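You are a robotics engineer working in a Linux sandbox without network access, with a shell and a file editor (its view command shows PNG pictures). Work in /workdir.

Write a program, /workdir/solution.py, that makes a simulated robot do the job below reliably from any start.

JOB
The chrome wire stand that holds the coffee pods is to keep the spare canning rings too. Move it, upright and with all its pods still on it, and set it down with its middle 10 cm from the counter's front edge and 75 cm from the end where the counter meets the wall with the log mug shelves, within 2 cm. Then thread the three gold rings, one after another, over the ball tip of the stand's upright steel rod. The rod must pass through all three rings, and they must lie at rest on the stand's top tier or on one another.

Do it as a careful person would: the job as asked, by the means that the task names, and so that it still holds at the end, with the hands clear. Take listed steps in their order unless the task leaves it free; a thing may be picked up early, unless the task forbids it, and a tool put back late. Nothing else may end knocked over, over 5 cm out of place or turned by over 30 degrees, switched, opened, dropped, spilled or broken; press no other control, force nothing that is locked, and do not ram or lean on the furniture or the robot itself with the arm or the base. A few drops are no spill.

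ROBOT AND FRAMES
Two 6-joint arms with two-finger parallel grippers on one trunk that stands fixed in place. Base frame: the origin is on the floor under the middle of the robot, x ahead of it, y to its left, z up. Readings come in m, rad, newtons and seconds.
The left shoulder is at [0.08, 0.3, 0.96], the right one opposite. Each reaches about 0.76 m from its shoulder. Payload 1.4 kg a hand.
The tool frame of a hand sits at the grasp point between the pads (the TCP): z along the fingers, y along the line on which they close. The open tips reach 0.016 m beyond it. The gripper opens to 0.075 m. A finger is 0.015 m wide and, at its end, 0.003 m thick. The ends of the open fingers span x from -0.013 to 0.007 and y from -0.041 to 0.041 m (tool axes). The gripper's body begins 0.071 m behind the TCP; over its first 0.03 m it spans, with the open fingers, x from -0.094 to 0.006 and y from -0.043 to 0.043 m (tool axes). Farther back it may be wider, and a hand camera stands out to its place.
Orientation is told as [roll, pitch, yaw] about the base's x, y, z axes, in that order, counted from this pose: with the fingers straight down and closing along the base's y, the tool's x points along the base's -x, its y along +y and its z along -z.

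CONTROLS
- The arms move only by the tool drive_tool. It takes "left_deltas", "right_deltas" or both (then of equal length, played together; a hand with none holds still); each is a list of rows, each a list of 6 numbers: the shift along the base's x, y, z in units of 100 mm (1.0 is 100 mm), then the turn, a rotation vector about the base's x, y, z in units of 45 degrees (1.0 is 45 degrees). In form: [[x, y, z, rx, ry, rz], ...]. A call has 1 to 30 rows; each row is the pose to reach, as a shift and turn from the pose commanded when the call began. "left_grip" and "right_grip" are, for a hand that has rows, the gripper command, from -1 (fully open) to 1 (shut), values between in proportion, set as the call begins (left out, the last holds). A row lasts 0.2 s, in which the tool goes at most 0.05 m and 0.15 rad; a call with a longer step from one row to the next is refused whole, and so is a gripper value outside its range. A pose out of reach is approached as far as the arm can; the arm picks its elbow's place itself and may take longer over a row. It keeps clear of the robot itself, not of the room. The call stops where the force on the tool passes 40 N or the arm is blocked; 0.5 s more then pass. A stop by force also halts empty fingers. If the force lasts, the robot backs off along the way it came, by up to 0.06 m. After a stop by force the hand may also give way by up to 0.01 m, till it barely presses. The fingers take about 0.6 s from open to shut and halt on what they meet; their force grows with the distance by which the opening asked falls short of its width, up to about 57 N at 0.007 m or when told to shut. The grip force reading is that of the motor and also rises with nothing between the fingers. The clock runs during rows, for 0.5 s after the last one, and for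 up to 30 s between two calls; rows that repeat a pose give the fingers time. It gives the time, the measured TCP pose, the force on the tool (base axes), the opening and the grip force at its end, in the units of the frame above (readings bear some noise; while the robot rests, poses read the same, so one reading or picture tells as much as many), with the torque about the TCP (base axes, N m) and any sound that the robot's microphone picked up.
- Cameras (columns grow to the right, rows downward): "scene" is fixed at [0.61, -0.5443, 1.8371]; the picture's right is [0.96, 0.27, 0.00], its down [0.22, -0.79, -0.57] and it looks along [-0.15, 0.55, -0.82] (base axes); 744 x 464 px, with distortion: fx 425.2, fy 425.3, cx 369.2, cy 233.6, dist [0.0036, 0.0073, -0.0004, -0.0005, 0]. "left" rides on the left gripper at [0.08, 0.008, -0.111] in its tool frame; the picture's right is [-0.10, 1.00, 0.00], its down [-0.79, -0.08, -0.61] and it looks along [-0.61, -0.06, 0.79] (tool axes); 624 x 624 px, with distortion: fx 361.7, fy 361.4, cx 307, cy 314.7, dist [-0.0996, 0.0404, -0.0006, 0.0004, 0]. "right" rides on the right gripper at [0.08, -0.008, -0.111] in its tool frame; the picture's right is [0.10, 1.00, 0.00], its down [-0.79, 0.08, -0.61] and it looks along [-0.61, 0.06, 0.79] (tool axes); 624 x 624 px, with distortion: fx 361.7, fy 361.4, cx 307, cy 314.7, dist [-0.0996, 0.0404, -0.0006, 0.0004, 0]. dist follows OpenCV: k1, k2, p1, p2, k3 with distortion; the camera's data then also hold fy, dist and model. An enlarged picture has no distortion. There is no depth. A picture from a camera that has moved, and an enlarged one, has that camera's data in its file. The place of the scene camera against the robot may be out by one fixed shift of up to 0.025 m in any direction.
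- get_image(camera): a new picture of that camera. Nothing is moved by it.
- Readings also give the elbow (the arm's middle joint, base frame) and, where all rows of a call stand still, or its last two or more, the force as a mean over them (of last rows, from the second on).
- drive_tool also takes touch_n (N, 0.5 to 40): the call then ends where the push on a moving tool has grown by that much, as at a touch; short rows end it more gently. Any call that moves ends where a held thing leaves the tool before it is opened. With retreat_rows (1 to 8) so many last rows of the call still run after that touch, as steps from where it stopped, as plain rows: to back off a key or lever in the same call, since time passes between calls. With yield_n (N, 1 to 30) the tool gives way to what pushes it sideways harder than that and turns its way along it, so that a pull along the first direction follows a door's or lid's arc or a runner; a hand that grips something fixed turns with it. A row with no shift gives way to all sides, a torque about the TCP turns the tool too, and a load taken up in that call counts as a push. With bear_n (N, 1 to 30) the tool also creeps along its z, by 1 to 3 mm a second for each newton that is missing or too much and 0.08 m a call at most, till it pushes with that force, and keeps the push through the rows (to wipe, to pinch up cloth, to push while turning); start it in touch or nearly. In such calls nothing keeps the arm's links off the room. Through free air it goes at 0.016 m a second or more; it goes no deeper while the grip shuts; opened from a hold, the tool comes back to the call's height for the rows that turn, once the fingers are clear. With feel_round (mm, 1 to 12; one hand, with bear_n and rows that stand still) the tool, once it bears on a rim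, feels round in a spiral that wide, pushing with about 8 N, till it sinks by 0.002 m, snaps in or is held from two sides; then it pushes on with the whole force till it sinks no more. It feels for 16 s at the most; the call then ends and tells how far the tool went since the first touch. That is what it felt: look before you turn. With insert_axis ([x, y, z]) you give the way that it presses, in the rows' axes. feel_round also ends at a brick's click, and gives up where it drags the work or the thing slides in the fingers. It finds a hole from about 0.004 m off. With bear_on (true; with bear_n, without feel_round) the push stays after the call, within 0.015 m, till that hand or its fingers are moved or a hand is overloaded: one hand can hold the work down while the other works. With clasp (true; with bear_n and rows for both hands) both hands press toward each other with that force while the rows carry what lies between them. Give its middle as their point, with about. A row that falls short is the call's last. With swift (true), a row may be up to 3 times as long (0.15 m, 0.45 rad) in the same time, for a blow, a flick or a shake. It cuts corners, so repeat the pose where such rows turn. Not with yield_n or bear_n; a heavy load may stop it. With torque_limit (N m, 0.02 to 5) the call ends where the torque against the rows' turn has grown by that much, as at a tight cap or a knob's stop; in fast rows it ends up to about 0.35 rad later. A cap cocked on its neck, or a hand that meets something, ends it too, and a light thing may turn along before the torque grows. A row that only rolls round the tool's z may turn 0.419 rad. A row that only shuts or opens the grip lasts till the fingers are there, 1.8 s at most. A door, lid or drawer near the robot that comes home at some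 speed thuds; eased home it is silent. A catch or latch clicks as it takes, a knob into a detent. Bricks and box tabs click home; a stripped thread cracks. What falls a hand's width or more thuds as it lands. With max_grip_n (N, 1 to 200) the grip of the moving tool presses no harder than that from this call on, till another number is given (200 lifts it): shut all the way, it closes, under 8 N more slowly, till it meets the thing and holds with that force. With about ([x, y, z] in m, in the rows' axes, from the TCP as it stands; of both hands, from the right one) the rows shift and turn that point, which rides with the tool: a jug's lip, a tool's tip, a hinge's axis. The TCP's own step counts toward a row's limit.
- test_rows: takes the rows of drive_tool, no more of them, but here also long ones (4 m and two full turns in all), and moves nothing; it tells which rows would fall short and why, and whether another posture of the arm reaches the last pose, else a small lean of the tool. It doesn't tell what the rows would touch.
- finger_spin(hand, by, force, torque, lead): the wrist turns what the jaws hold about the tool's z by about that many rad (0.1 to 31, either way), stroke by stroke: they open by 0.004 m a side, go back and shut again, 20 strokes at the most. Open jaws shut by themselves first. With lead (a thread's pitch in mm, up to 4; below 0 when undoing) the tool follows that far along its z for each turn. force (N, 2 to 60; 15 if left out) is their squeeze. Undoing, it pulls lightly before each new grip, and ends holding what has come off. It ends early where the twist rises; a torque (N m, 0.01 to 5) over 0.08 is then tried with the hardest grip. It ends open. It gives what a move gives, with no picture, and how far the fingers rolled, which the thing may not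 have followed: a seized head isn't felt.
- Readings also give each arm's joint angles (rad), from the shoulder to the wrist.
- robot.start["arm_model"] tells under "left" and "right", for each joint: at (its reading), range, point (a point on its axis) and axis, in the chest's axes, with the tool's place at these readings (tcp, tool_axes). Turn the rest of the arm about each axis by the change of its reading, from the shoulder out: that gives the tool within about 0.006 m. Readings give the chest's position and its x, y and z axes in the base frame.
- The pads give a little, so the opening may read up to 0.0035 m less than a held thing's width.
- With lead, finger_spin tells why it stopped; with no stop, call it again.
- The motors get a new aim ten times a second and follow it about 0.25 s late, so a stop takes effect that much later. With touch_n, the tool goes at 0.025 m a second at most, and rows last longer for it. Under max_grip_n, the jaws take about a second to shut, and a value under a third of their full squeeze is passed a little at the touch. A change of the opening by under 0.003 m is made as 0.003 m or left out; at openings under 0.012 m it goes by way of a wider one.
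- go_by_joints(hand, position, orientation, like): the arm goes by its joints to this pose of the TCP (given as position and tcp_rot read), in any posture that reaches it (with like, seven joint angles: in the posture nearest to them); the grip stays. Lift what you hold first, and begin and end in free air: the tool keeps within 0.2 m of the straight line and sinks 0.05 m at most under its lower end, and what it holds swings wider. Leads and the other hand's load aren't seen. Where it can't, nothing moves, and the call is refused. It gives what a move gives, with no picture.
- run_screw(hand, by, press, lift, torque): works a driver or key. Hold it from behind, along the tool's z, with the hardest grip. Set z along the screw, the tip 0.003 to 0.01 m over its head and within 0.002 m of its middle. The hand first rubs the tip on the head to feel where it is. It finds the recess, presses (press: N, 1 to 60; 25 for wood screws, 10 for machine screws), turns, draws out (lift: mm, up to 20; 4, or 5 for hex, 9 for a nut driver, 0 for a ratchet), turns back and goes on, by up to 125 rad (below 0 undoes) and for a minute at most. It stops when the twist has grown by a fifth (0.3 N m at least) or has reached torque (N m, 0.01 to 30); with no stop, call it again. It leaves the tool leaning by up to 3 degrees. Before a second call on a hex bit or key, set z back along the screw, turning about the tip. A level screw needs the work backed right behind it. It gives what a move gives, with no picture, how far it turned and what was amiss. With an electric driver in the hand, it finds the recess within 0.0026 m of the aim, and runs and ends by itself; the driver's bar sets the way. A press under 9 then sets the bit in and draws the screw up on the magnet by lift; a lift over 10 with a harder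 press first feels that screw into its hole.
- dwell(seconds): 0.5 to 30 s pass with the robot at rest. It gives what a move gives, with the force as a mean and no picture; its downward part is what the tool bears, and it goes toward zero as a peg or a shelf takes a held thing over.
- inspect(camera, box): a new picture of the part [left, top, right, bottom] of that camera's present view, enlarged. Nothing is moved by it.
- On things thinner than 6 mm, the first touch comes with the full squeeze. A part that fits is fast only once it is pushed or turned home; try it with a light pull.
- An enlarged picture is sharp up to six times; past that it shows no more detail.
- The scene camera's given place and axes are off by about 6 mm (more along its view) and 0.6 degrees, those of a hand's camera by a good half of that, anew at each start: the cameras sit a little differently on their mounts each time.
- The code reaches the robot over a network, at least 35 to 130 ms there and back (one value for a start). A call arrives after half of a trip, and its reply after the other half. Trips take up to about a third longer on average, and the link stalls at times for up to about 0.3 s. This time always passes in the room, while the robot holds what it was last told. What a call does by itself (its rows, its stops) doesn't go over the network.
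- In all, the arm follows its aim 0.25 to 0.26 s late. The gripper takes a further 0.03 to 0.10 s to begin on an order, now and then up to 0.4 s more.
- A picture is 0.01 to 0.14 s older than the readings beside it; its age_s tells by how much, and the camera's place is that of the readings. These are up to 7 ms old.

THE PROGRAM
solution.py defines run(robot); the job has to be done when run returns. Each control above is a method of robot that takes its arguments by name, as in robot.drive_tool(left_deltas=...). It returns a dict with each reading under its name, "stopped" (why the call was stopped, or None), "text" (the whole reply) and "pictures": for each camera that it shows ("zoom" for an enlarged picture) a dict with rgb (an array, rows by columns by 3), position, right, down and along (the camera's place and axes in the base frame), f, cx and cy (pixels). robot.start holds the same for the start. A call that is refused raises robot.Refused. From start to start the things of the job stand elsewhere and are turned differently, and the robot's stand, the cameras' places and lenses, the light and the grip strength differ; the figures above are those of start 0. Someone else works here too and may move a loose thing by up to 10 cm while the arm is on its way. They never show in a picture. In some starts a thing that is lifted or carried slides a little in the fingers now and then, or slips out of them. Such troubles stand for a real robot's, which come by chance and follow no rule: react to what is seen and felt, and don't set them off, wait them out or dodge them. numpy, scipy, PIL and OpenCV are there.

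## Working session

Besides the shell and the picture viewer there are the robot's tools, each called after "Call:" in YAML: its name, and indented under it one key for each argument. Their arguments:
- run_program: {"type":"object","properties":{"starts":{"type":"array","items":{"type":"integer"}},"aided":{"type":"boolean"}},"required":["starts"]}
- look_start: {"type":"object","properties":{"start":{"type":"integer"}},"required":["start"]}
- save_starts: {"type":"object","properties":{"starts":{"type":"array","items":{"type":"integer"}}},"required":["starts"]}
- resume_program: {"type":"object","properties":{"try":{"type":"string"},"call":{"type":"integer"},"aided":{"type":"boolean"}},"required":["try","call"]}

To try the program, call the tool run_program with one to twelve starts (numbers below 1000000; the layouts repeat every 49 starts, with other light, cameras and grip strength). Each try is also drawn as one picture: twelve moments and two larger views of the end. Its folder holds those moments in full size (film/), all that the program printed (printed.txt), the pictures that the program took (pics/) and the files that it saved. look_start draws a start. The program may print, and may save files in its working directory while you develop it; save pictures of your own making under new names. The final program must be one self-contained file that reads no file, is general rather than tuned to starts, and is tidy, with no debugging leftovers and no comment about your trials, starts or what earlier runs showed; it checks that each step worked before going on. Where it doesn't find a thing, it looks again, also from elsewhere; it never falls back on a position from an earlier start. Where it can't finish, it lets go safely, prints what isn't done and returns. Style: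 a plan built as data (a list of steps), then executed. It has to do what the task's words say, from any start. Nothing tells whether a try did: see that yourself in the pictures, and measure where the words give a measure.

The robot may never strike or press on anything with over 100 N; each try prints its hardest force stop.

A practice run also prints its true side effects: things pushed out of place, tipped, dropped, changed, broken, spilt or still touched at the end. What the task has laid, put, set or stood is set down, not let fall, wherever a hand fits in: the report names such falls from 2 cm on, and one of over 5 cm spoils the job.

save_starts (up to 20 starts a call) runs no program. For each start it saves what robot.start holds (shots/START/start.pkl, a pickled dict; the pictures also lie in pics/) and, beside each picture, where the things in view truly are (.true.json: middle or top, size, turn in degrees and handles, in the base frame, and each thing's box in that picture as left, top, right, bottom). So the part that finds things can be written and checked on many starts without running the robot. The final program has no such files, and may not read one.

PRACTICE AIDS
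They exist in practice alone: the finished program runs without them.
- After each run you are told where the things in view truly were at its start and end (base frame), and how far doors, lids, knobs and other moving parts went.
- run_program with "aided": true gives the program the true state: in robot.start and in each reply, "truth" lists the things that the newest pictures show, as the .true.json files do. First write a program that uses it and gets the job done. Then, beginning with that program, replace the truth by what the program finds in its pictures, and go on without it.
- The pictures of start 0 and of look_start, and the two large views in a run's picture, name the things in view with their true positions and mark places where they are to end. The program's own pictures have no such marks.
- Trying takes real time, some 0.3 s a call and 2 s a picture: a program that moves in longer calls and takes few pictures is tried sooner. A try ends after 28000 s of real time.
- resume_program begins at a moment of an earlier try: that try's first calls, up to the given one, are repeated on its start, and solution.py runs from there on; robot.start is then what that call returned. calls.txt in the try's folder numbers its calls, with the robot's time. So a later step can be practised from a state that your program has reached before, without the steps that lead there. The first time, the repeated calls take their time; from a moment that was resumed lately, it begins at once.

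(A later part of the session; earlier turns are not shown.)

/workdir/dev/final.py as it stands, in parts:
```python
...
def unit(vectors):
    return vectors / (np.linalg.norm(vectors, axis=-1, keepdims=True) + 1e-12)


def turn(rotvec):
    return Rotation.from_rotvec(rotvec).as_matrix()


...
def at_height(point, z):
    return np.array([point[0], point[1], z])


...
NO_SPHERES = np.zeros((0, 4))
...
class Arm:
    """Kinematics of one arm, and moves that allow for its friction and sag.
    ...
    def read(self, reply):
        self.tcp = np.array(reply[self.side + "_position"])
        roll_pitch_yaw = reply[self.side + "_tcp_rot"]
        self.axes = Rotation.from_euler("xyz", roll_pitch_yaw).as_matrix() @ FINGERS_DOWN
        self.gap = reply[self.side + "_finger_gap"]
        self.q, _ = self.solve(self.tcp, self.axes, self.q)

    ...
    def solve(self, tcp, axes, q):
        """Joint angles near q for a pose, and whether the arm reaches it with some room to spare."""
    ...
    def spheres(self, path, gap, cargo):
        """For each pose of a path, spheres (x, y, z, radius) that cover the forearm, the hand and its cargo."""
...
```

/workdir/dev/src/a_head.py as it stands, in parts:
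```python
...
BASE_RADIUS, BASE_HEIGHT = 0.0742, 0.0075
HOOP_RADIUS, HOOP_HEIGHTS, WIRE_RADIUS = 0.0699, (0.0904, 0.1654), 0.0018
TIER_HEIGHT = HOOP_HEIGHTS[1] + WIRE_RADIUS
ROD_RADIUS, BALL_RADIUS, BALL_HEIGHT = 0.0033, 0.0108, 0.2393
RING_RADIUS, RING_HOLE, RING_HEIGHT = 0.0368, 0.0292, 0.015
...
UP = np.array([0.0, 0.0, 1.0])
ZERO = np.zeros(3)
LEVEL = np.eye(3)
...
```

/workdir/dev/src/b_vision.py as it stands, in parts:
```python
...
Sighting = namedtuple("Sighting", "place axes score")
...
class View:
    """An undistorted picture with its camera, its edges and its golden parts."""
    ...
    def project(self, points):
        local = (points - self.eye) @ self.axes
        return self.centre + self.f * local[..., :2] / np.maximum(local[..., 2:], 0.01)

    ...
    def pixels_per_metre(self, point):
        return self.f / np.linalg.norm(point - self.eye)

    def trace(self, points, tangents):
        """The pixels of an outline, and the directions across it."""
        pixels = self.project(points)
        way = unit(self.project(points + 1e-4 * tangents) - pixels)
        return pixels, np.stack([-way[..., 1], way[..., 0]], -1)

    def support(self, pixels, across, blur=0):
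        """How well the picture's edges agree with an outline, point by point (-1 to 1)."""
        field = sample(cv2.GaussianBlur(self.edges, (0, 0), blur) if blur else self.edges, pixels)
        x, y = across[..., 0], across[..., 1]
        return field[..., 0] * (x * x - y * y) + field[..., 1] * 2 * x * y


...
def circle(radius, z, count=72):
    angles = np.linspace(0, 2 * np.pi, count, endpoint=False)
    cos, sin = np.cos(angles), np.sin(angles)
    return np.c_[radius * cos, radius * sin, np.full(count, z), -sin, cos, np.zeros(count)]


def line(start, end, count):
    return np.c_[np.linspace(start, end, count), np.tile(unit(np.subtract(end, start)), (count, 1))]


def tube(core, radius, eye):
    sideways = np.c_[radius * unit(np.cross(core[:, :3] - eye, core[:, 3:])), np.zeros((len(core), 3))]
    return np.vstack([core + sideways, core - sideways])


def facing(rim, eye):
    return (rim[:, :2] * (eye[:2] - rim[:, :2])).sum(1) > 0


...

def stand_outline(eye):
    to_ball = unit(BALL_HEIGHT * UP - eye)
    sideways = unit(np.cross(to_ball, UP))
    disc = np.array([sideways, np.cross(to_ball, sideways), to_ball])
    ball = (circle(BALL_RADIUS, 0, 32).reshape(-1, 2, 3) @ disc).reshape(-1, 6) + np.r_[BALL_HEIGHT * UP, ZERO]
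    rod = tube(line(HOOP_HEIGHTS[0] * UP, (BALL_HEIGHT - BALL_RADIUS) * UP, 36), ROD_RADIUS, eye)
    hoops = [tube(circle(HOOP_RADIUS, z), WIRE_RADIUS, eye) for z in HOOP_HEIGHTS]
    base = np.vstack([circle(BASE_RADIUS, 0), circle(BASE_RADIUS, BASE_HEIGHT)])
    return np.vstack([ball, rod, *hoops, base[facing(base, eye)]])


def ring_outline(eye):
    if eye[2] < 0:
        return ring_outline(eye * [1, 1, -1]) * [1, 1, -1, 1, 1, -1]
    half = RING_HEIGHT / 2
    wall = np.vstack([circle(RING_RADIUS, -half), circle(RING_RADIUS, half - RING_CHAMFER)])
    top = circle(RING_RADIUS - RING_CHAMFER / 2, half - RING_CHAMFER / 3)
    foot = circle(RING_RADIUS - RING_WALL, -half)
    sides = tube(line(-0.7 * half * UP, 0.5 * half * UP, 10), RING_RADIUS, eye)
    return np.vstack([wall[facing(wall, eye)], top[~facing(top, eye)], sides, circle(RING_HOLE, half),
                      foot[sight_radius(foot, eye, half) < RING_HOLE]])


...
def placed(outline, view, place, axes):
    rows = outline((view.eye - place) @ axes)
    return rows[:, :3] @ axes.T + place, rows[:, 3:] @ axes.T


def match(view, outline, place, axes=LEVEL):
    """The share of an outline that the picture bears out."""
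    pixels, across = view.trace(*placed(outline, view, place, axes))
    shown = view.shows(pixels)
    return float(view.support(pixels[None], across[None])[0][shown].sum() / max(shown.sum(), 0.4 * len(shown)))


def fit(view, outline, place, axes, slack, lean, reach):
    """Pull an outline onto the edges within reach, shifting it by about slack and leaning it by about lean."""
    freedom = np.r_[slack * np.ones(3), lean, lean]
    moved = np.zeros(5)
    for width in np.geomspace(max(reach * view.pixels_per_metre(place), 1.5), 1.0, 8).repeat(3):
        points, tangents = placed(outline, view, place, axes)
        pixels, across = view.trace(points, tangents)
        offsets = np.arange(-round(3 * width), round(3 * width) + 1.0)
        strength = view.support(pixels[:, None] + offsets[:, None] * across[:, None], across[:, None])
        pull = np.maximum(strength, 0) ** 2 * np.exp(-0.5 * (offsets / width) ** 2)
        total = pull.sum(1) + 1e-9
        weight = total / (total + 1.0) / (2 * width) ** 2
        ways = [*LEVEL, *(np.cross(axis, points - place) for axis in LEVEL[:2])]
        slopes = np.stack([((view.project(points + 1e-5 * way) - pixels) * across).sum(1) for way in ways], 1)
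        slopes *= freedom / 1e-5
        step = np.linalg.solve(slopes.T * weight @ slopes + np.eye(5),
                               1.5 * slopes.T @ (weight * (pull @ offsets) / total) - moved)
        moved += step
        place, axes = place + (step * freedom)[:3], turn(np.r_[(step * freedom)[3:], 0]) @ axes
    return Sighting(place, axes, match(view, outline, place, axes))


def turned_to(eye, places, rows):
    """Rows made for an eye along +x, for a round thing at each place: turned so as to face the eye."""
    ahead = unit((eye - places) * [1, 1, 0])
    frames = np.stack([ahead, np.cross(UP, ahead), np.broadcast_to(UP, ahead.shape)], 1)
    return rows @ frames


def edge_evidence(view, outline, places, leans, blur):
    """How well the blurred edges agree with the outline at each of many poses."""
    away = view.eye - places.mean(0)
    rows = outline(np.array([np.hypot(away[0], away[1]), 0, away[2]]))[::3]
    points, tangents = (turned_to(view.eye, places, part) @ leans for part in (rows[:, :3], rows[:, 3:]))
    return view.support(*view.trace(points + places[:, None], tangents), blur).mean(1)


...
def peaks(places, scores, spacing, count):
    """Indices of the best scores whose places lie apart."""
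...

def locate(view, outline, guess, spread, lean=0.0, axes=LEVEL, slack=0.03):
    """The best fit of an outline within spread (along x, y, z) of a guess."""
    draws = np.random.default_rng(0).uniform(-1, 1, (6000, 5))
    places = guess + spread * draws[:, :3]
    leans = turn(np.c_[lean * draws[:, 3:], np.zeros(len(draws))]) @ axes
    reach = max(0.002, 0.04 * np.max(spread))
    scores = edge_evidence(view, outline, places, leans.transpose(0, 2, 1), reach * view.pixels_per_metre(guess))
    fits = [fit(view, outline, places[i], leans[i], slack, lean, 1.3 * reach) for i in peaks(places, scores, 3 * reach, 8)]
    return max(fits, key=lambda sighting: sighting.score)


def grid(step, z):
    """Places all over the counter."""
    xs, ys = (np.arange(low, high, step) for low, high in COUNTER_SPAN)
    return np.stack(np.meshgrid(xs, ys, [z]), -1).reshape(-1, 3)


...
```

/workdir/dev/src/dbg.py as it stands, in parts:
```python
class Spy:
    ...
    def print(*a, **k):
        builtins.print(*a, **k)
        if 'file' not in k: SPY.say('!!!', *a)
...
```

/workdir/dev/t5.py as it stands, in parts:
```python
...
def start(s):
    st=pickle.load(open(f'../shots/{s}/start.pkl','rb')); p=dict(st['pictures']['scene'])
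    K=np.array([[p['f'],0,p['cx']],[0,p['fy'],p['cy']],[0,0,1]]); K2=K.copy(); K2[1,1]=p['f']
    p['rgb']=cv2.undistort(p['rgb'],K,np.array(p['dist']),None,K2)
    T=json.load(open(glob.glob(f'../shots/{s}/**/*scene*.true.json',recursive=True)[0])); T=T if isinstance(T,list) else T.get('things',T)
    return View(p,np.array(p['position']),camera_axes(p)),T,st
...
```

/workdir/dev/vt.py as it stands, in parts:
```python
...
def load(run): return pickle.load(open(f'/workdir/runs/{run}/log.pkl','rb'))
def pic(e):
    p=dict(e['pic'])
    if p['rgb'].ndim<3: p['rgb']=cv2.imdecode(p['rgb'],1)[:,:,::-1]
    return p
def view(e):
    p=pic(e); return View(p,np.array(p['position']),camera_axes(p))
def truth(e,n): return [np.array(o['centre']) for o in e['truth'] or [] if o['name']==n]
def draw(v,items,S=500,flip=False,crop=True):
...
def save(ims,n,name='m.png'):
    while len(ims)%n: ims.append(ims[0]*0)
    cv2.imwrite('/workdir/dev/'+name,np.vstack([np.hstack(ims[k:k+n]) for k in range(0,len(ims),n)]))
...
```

View /workdir/dev/m.png

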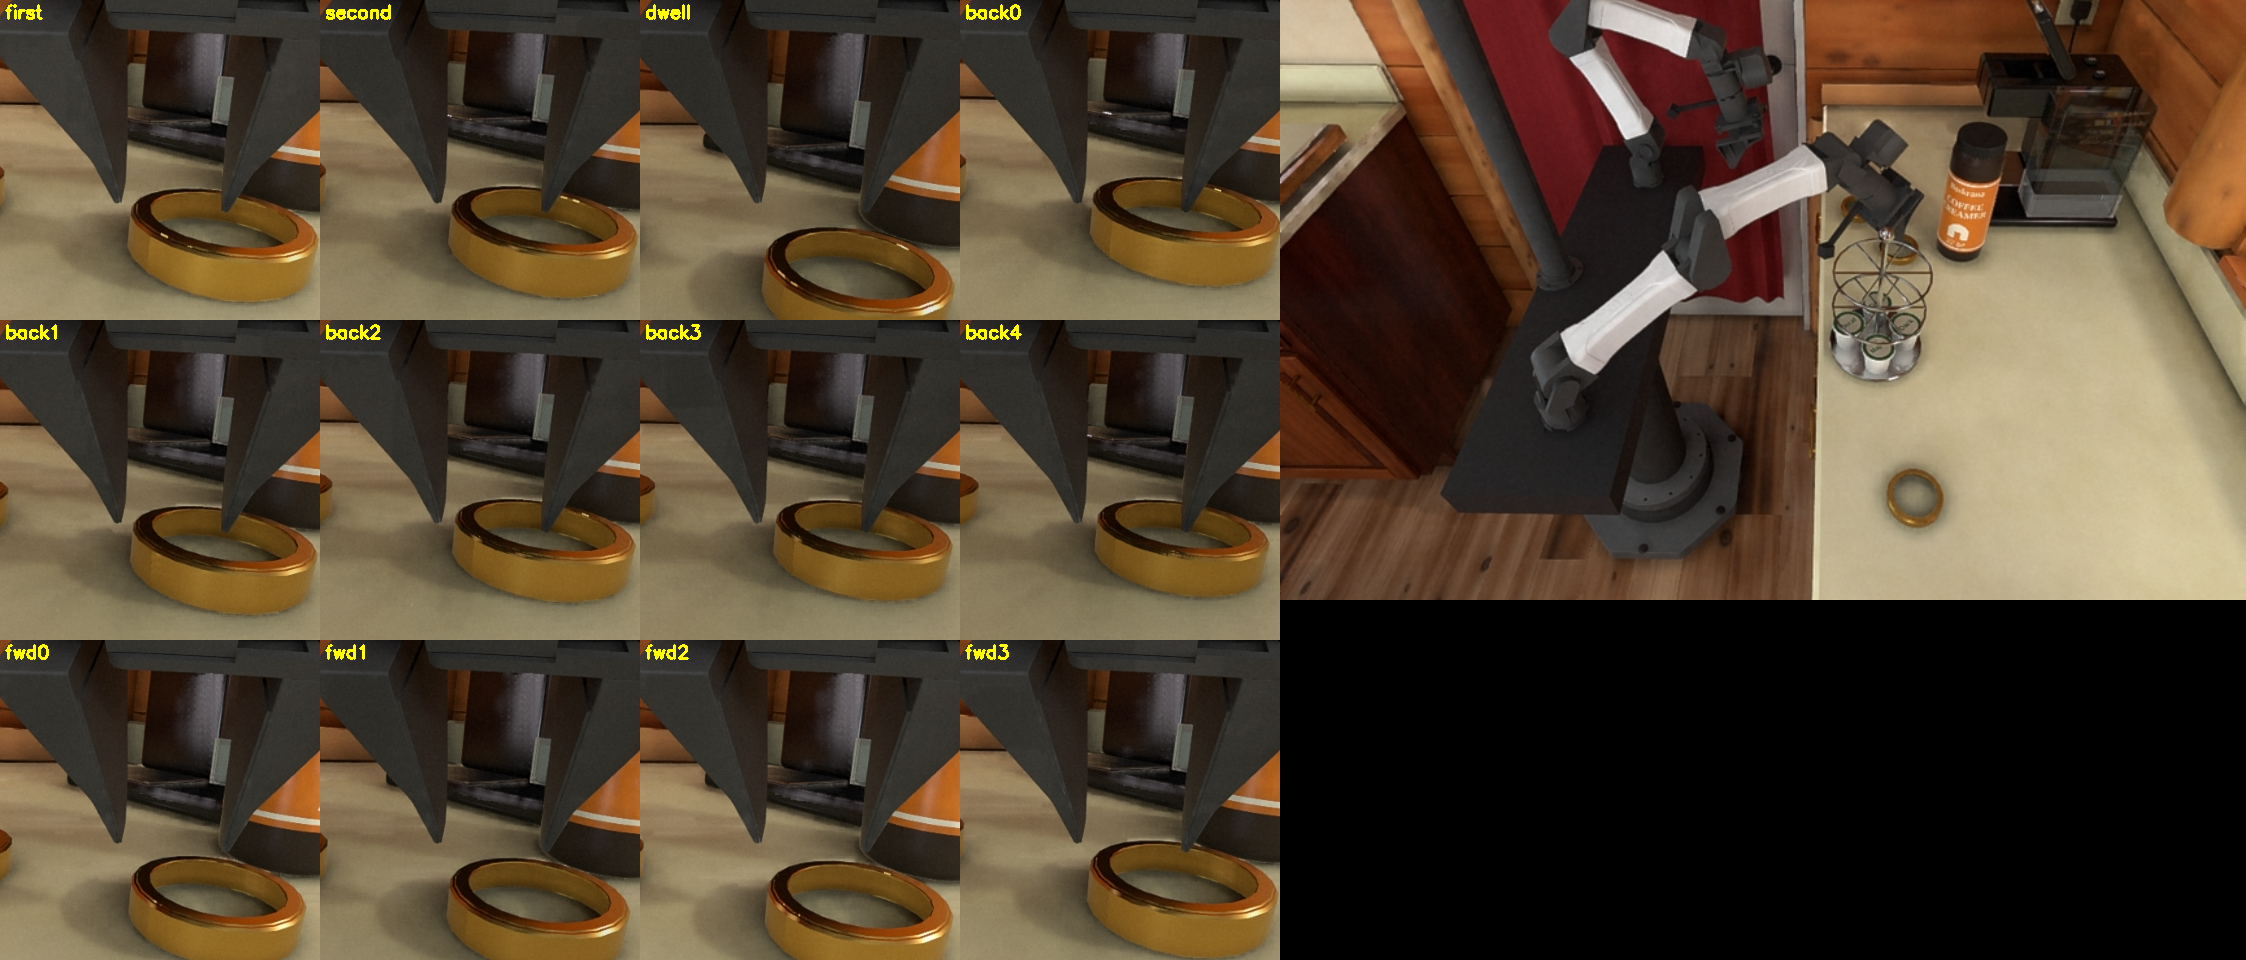

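```bash
cd /workdir; cat dev/vt.py; python3 - <<'E'
import sys,pickle,numpy as np
sys.path.insert(0,'dev')
exec(open('dev/final.py').read())
import pickle
st=pickle.load(open('shots/2/start.pkl','rb'))
class Rb: start=st
a=Arm(Rb,'left')
q=np.array([-0.379,-0.182,1.377,1.501,1.518,-0.017])
S=a.spheres([q],0.075,NO_SPHERES)[0]
i=np.argsort(-(S[:,1]+S[:,3]))[:5]; print(S[i].round(3),(S[i,1]+S[i,3]).round(3))
E
```

```text
import pickle,sys,time,glob,numpy as np,cv2
np.set_printoptions(precision=1,suppress=True,linewidth=200)
exec(open('/workdir/dev/src/a_head.py').read()+open('/workdir/dev/src/b_vision.py').read())
def load(run): return pickle.load(open(f'/workdir/runs/{run}/log.pkl','rb'))
def pic(e):
    p=dict(e['pic'])
    if p['rgb'].ndim<3: p['rgb']=cv2.imdecode(p['rgb'],1)[:,:,::-1]
    return p
def view(e):
    p=pic(e); return View(p,np.array(p['position']),camera_axes(p))
def truth(e,n): return [np.array(o['centre']) for o in e['truth'] or [] if o['name']==n]
def draw(v,items,S=500,flip=False,crop=True):
    im=np.ascontiguousarray(v.rgb.astype(np.uint8)[:,:,::-1]); U=[v.project(placed(o,v,s.place,s.axes)[0]) for o,s in items]; A=np.vstack(U); A=A[v.shows(A)] if v.shows(A).any() else np.array([[0,0],v.size])
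    c=(A.min(0)+A.max(0))/2; h=(A.max(0)-A.min(0)).max()*.58+5
    if not crop: c=v.size/2; h=v.size.max()/2
    k=S/2/h*(-1 if flip else 1); M=np.array([[k,0,S/2-k*c[0]],[0,k,S/2-k*c[1]]]); im=cv2.warpAffine(im,M,(S,S),flags=cv2.INTER_CUBIC)
    for u in U:
        for q in u@M[:,:2].T+M[:,2]:
            if abs(q).max()<5000: cv2.circle(im,tuple(np.round(q*16).astype(int)),14,(255,255,0),-1,cv2.LINE_AA,4)
    return im
def save(ims,n,name='m.png'):
    while len(ims)%n: ims.append(ims[0]*0)
    cv2.imwrite('/workdir/dev/'+name,np.vstack([np.hstack(ims[k:k+n]) for k in range(0,len(ims),n)]))
def lean(s): return np.degrees(s.axes[:2,2])
[[0.314 0.447 1.216 0.018]
 [0.287 0.436 1.194 0.018]
 [0.302 0.419 1.236 0.028]
 [0.255 0.424 1.182 0.018]
 [0.298 0.394 1.32  0.044]] [0.465 0.454 0.447 0.442 0.438]
```

```bash
cd /workdir; python3 - <<'E'
p='dev/src/b_vision.py'; s=open(p).read()
old=s[s.index("def fit(view"):s.index("def turned_to(")]
new='''def fit(view, outline, place, axes, lean, reach):
    """Pull an outline onto the edges within reach, leaning it by about lean at the most."""
    freedom = np.r_[0.03, 0.03, 0.03, lean * np.ones(2)]
    moved = np.zeros(5)
    for width in np.geomspace(max(reach * view.pixels_per_metre(place), 1.5), 1.0, 8).repeat(3):
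        points, tangents = placed(outline, view, place, axes)
        pixels, across = view.trace(points, tangents)
        offsets = np.arange(-round(3 * width), round(3 * width) + 1.0)
        strength = view.support(pixels[:, None] + offsets[:, None] * across[:, None], across[:, None])
        pull = np.maximum(strength, 0) ** 2 * np.exp(-0.5 * (offsets / width) ** 2)
        total = pull.sum(1) + 1e-9
        weight = total / (total + 1.0) / (2 * width) ** 2
        ways = [*LEVEL, *(np.cross(axis, points - place) for axis in LEVEL[:2])]
        slopes = np.stack([((view.project(points + 1e-5 * way) - pixels) * across).sum(1) for way in ways], 1)
        slopes *= freedom / 1e-5
        step = np.linalg.solve(slopes.T * weight @ slopes + np.eye(5),
                               1.5 * slopes.T @ (weight * (pull @ offsets) / total) - moved)
        moved += step
        place, axes = place + (step * freedom)[:3], turn(np.r_[(step * freedom)[3:], 0]) @ axes
    return Sighting(place, axes, match(view, outline, place, axes))


'''
E
cat > dev/t11.py <<'E'
from vt import *
FD=np.diag([-1.,1,-1])
L=load('010_start2'); ims=[]
for i,e in enumerate(L):
    if i and e['tag'].startswith('see_held_ring') and i<165:
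        eye,axes=e['extra']['pose']; v=View(pic(e),eye,axes)
        _,g,_,_,A,_=e['extra']['fits'][0]
        T=min(truth(e,'canning ring'),key=lambda q:np.linalg.norm(q-g))
        t=time.time()
        fits=[locate(v,ring_outline,g,np.full(3,s),l,A) for s,l in ((.002,.02),(.004,.06),(.008,.15))]
        print(i,[(round(f.score,2),((f.place-T)*1000).round().tolist()) for f in fits],round(time.time()-t,2))
        if i in (46,52,108,132,143,145):
            x=v.edges; m=np.hypot(x[...,0],x[...,1]); ims.append(cv2.resize(cv2.cvtColor((m*255).astype(np.uint8),cv2.COLOR_GRAY2BGR)[::-1,::-1],(500,500)))
            ims.append(draw(v,[(ring_outline,fits[0])],flip=True))
save(ims,4)
E
cd dev; python3 t11.py
```

```text
46 [(0.42, [-4.0, -0.0, 0.0]), (0.42, [-5.0, -0.0, 0.0]), (0.42, [-5.0, -0.0, 0.0])] 1.46
47 [(0.49, [-0.0, 1.0, 1.0]), (0.49, [-0.0, 1.0, 1.0]), (0.54, [32.0, 3.0, 7.0])] 1.74
48 [(0.47, [-1.0, -2.0, -0.0]), (0.47, [-1.0, -2.0, -0.0]), (0.47, [-1.0, -2.0, -0.0])] 1.31
50 [(0.48, [-1.0, -0.0, -2.0]), (0.49, [-1.0, -0.0, -3.0]), (0.56, [89.0, 7.0, 10.0])] 1.41
52 [(0.4, [-2.0, -1.0, -0.0]), (0.41, [-2.0, -1.0, -0.0]), (0.42, [-7.0, -0.0, -6.0])] 1.46
106 [(0.59, [-0.0, -6.0, 0.0]), (0.59, [-0.0, -6.0, 1.0]), (0.59, [-0.0, -6.0, 1.0])] 1.74
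107 [(0.58, [-0.0, -3.0, -2.0]), (0.58, [-0.0, -3.0, -2.0]), (0.58, [57.0, 10.0, -4.0])] 1.42
108 [(0.4, [-1.0, -0.0, 0.0]), (0.41, [-1.0, 0.0, 0.0]), (0.4, [-1.0, -0.0, -0.0])] 1.43
110 [(0.4, [1.0, -0.0, 8.0]), (0.4, [0.0, -0.0, 8.0]), (0.38, [-0.0, -0.0, 8.0])] 1.5
126 [(0.61, [-2.0, 2.0, 2.0]), (0.61, [-2.0, 2.0, 2.0]), (0.6, [-2.0, 2.0, 2.0])] 1.67
127 [(0.52, [-1.0, 0.0, 0.0]), (0.52, [-1.0, 0.0, 0.0]), (0.52, [-1.0, 0.0, 0.0])] 1.8
128 [(0.47, [-1.0, -3.0, 1.0]), (0.47, [-1.0, -3.0, 1.0]), (0.48, [68.0, -14.0, 11.0])] 1.26
130 [(0.51, [-0.0, -0.0, 1.0]), (0.51, [-0.0, -0.0, 1.0]), (0.51, [-0.0, -0.0, 1.0])] 1.62
132 [(0.42, [-1.0, 0.0, -2.0]), (0.42, [-1.0, 0.0, -2.0]), (0.42, [-1.0, 0.0, -2.0])] 1.45
143 [(0.52, [-1.0, 3.0, -0.0]), (0.52, [-1.0, 3.0, -0.0]), (0.52, [-1.0, 3.0, -0.0])] 1.54
144 [(0.49, [-1.0, 1.0, -1.0]), (0.51, [-1.0, 1.0, -2.0]), (0.51, [-1.0, 1.0, -2.0])] 1.5
145 [(0.52, [-1.0, -2.0, -2.0]), (0.52, [-1.0, -2.0, -2.0]), (0.54, [77.0, 4.0, 7.0])] 1.49
158 [(0.62, [-3.0, 4.0, 1.0]), (0.62, [-3.0, 4.0, 1.0]), (0.62, [-3.0, 4.0, 1.0])] 0.84
159 [(0.49, [-2.0, 1.0, 0.0]), (0.49, [-2.0, 1.0, 0.0]), (0.5, [35.0, 6.0, 4.0])] 0.95
160 [(0.47, [-1.0, -2.0, 2.0]), (0.47, [-1.0, -2.0, 2.0]), (0.47, [-1.0, -2.0, 2.0])] 1.57
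```

View /workdir/dev/m.png

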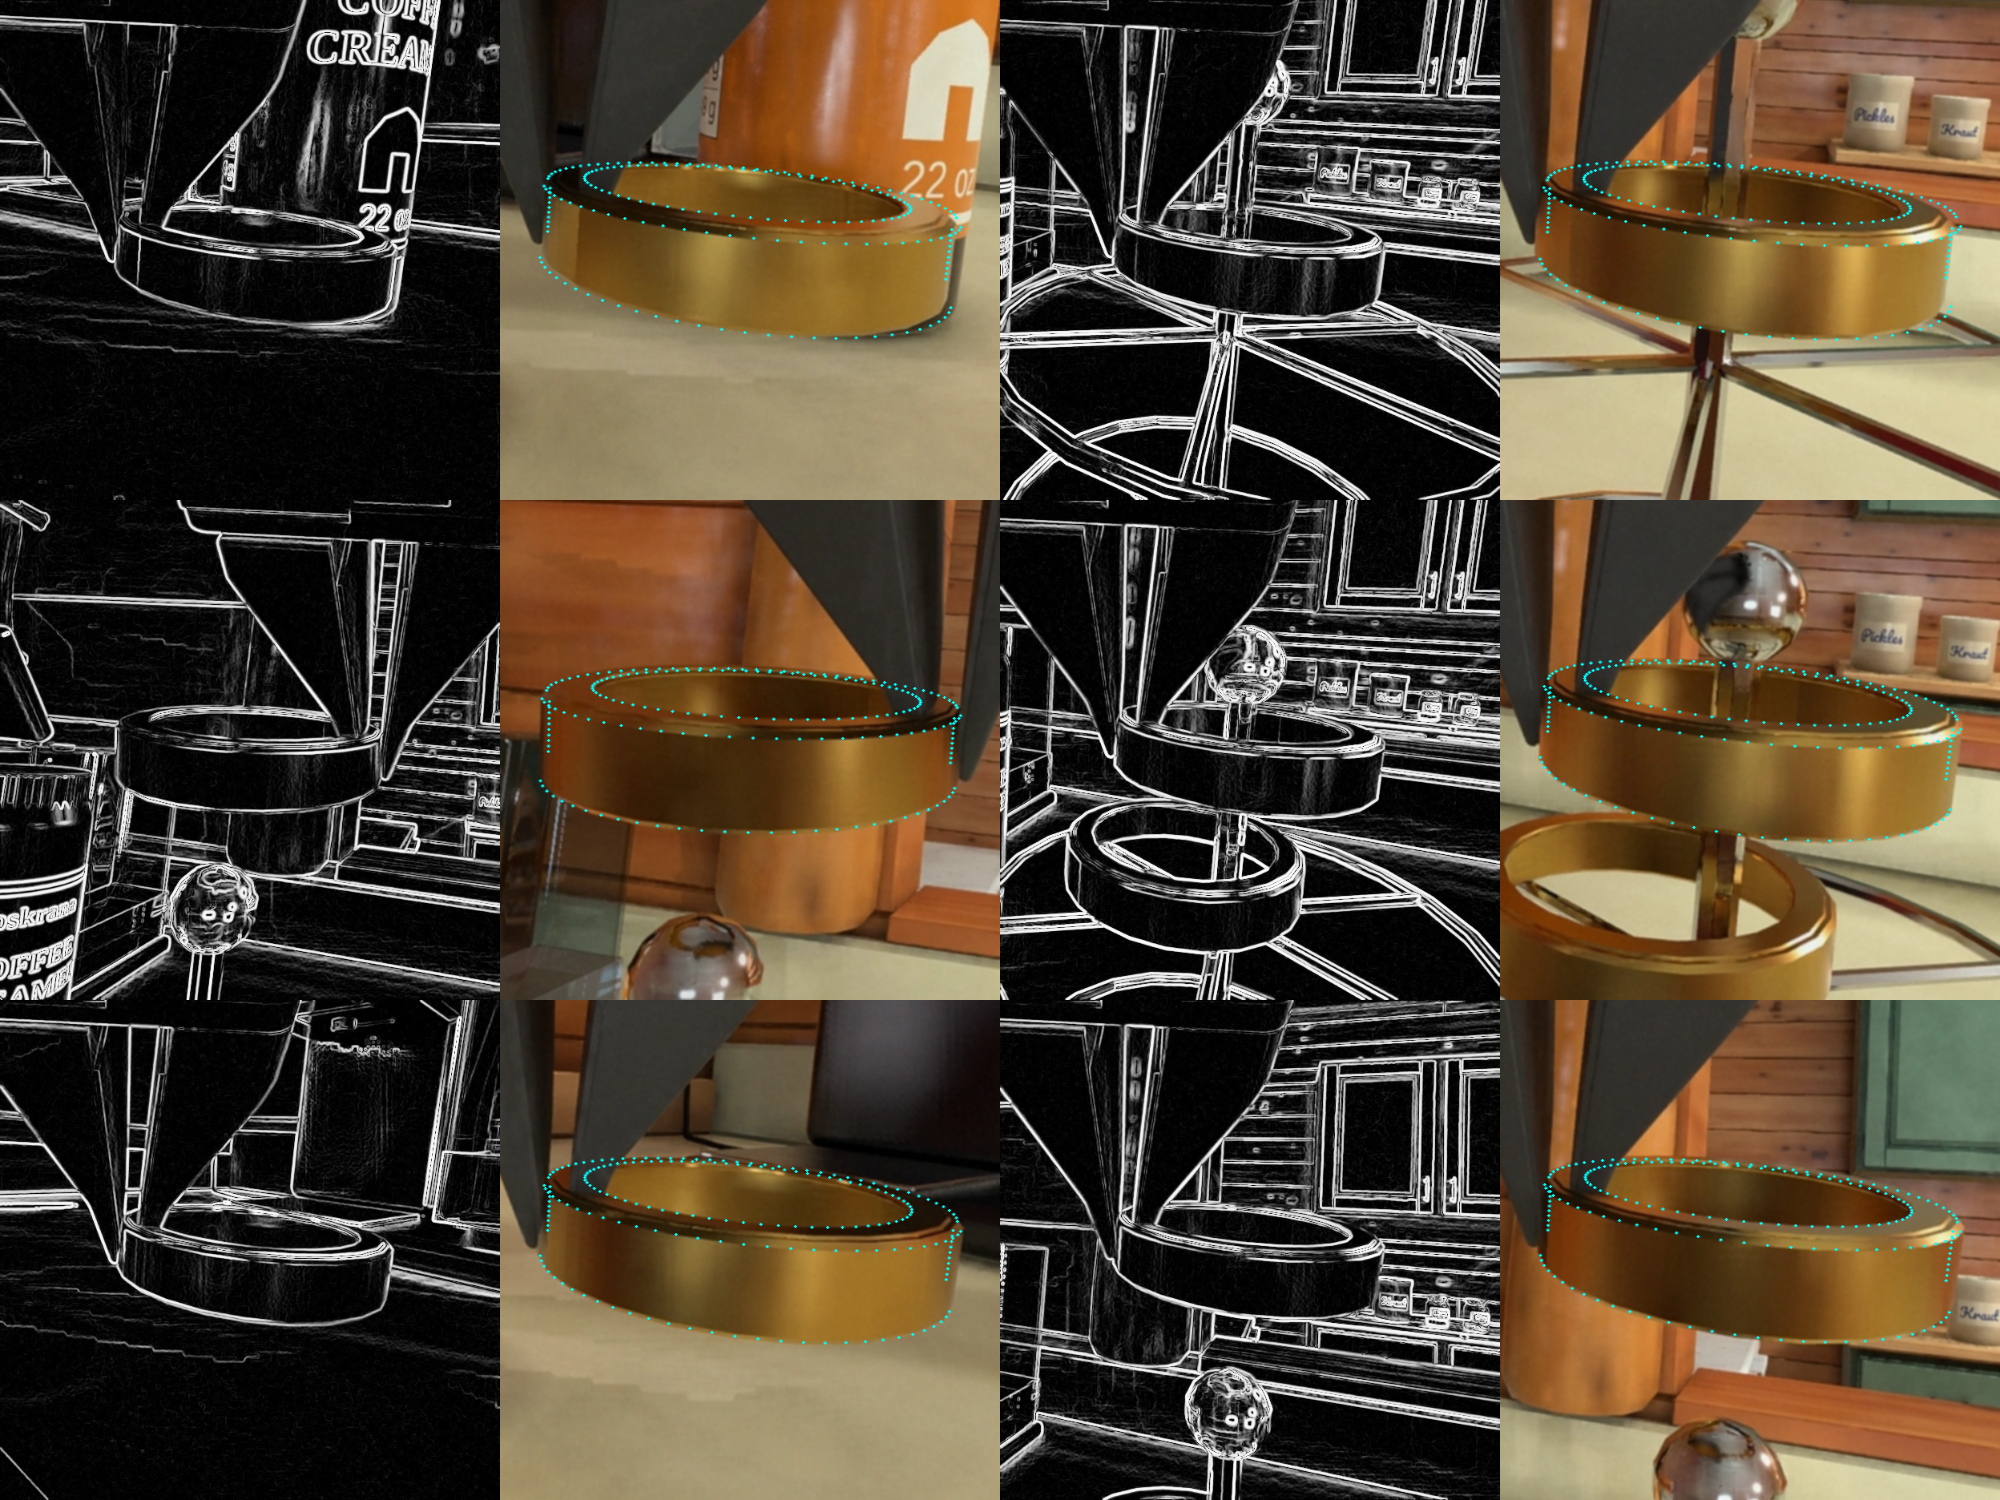

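```bash
cd /workdir; python3 - <<'E'
p='dev/src/b_vision.py'; s=open(p).read()
old=s[s.index("def stand_outline(eye)"):s.index("def ring_outline(")]
new='''def ball_outline(eye, count):
    to_ball = unit(BALL_HEIGHT * UP - eye)
    sideways = unit(np.cross(to_ball, UP))
    disc = np.array([sideways, np.cross(to_ball, sideways), to_ball])
    return (circle(BALL_RADIUS, 0, count).reshape(-1, 2, 3) @ disc).reshape(-1, 6) + np.r_[BALL_HEIGHT * UP, ZERO]


def rod_outline(eye, lowest):
    return tube(line(lowest * UP, (BALL_HEIGHT - BALL_RADIUS) * UP, 36), ROD_RADIUS, eye)


def tip_outline(eye):
    return np.vstack([ball_outline(eye, 150), rod_outline(eye, TIER_HEIGHT + 2 * RING_HEIGHT)])


def stand_outline(eye):
    hoops = [tube(circle(HOOP_RADIUS, z), WIRE_RADIUS, eye) for z in HOOP_HEIGHTS]
    base = np.vstack([circle(BASE_RADIUS, 0), circle(BASE_RADIUS, BASE_HEIGHT)])
    return np.vstack([ball_outline(eye, 32), rod_outline(eye, HOOP_HEIGHTS[0]), *hoops, base[facing(base, eye)]])


'''
s=s.replace(old,new)
old=s[s.index("def fit(view"):s.index("    moved = np.zeros(5)")]
new='''def fit(view, outline, place, axes, lean, reach):
    """Pull an outline onto the edges within reach, leaning it by about lean at the most."""
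    freedom = np.array([0.03, 0.03, 0.03, lean, lean])
'''
s=s.replace(old,new)
old=s[s.index("def locate(view"):s.index("def grid(")]
new='''def locate(view, outline, guess, spread, lean=0.0, axes=LEVEL):
    """The best fit of an outline within about spread (along x, y, z) of a guess."""
    draws = np.random.default_rng(0).uniform(-1, 1, (6000, 5))
    places = guess + spread * draws[:, :3]
    leans = turn(np.c_[lean * draws[:, 3:], np.zeros(len(draws))]) @ axes
    reach = max(0.002, 0.04 * np.max(spread))
    scores = edge_evidence(view, outline, places, leans.transpose(0, 2, 1), reach * view.pixels_per_metre(guess))
    fits = [fit(view, outline, places[i], leans[i], lean, 1.3 * reach) for i in peaks(places, scores, 3 * reach, 8)]
    near = [seen for seen in fits if np.linalg.norm(seen.place - guess) < 2 * np.max(spread) + 0.003]
    return max([Sighting(guess, axes, 0.0), *near], key=lambda seen: seen.score)


'''
s=s.replace(old,new)
open(p,'w').write(s)
E
cat > dev/t12.py <<'E'
from vt import *
L=load('010_start2'); ims=[]
rng=np.random.default_rng(1)
for i,e in enumerate(L):
    if i and e['tag'].startswith('sight<thread') and i<200:
        eye,axes=e['extra']['pose']; v=View(pic(e),eye,axes)
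        T=at_height(truth(e,'pod stand')[0],.91)
        fits=[locate(v,tip_outline,T+rng.uniform(-1,1,3)*[.018,.018,.008],np.array([.02,.02,.012])) for k in range(3)]
        far=locate(v,tip_outline,T+[0,.06,0],np.array([.02,.02,.012]))
        print(i,[(round(f.score,2),((f.place-T)*1000).round().tolist()) for f in fits],round(far.score,2))
        ims.append(draw(v,[(tip_outline,fits[0])],flip=True,S=300))
save(ims,6)
E
cd dev; python3 t12.py
```

```text
49 [(0.6, [1.0, -2.0, 3.0]), (0.6, [1.0, -2.0, 3.0]), (0.6, [1.0, -2.0, 3.0])] 0.24
51 [(0.67, [2.0, 0.0, -3.0]), (0.65, [18.0, 2.0, -8.0]), (0.65, [18.0, 2.0, -8.0])] 0.28
53 [(0.3, [2.0, 1.0, 0.0]), (0.3, [1.0, 1.0, 0.0]), (0.3, [2.0, 1.0, 0.0])] 0.31
109 [(0.47, [18.0, 12.0, -4.0]), (0.52, [25.0, 16.0, -6.0]), (0.58, [37.0, 22.0, -9.0])] 0.25
111 [(0.48, [-2.0, -0.0, 7.0]), (0.5, [21.0, 11.0, 0.0]), (0.5, [21.0, 11.0, 0.0])] 0.27
129 [(0.58, [1.0, -2.0, 1.0]), (0.58, [1.0, -2.0, 1.0]), (0.58, [1.0, -2.0, 1.0])] 0.24
131 [(0.58, [2.0, 1.0, 0.0]), (0.58, [2.0, 1.0, 0.0]), (0.58, [2.0, 1.0, 0.0])] 0.28
133 [(0.29, [6.0, 1.0, 1.0]), (0.29, [6.0, 1.0, 1.0]), (0.28, [6.0, 1.0, 1.0])] 0.2
146 [(0.56, [0.0, -2.0, -2.0]), (0.56, [0.0, -2.0, -2.0]), (0.56, [0.0, -2.0, -2.0])] 0.24
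161 [(0.53, [1.0, -2.0, 1.0]), (0.53, [1.0, -2.0, 1.0]), (0.53, [1.0, -2.0, 1.0])] 0.25
176 [(0.53, [0.0, 0.0, 0.0]), (0.53, [0.0, 0.0, 0.0]), (0.53, [0.0, 0.0, 0.0])] 0.26
191 [(0.58, [1.0, -2.0, 0.0]), (0.58, [1.0, -2.0, 0.0]), (0.58, [1.0, -2.0, 0.0])] 0.25
```

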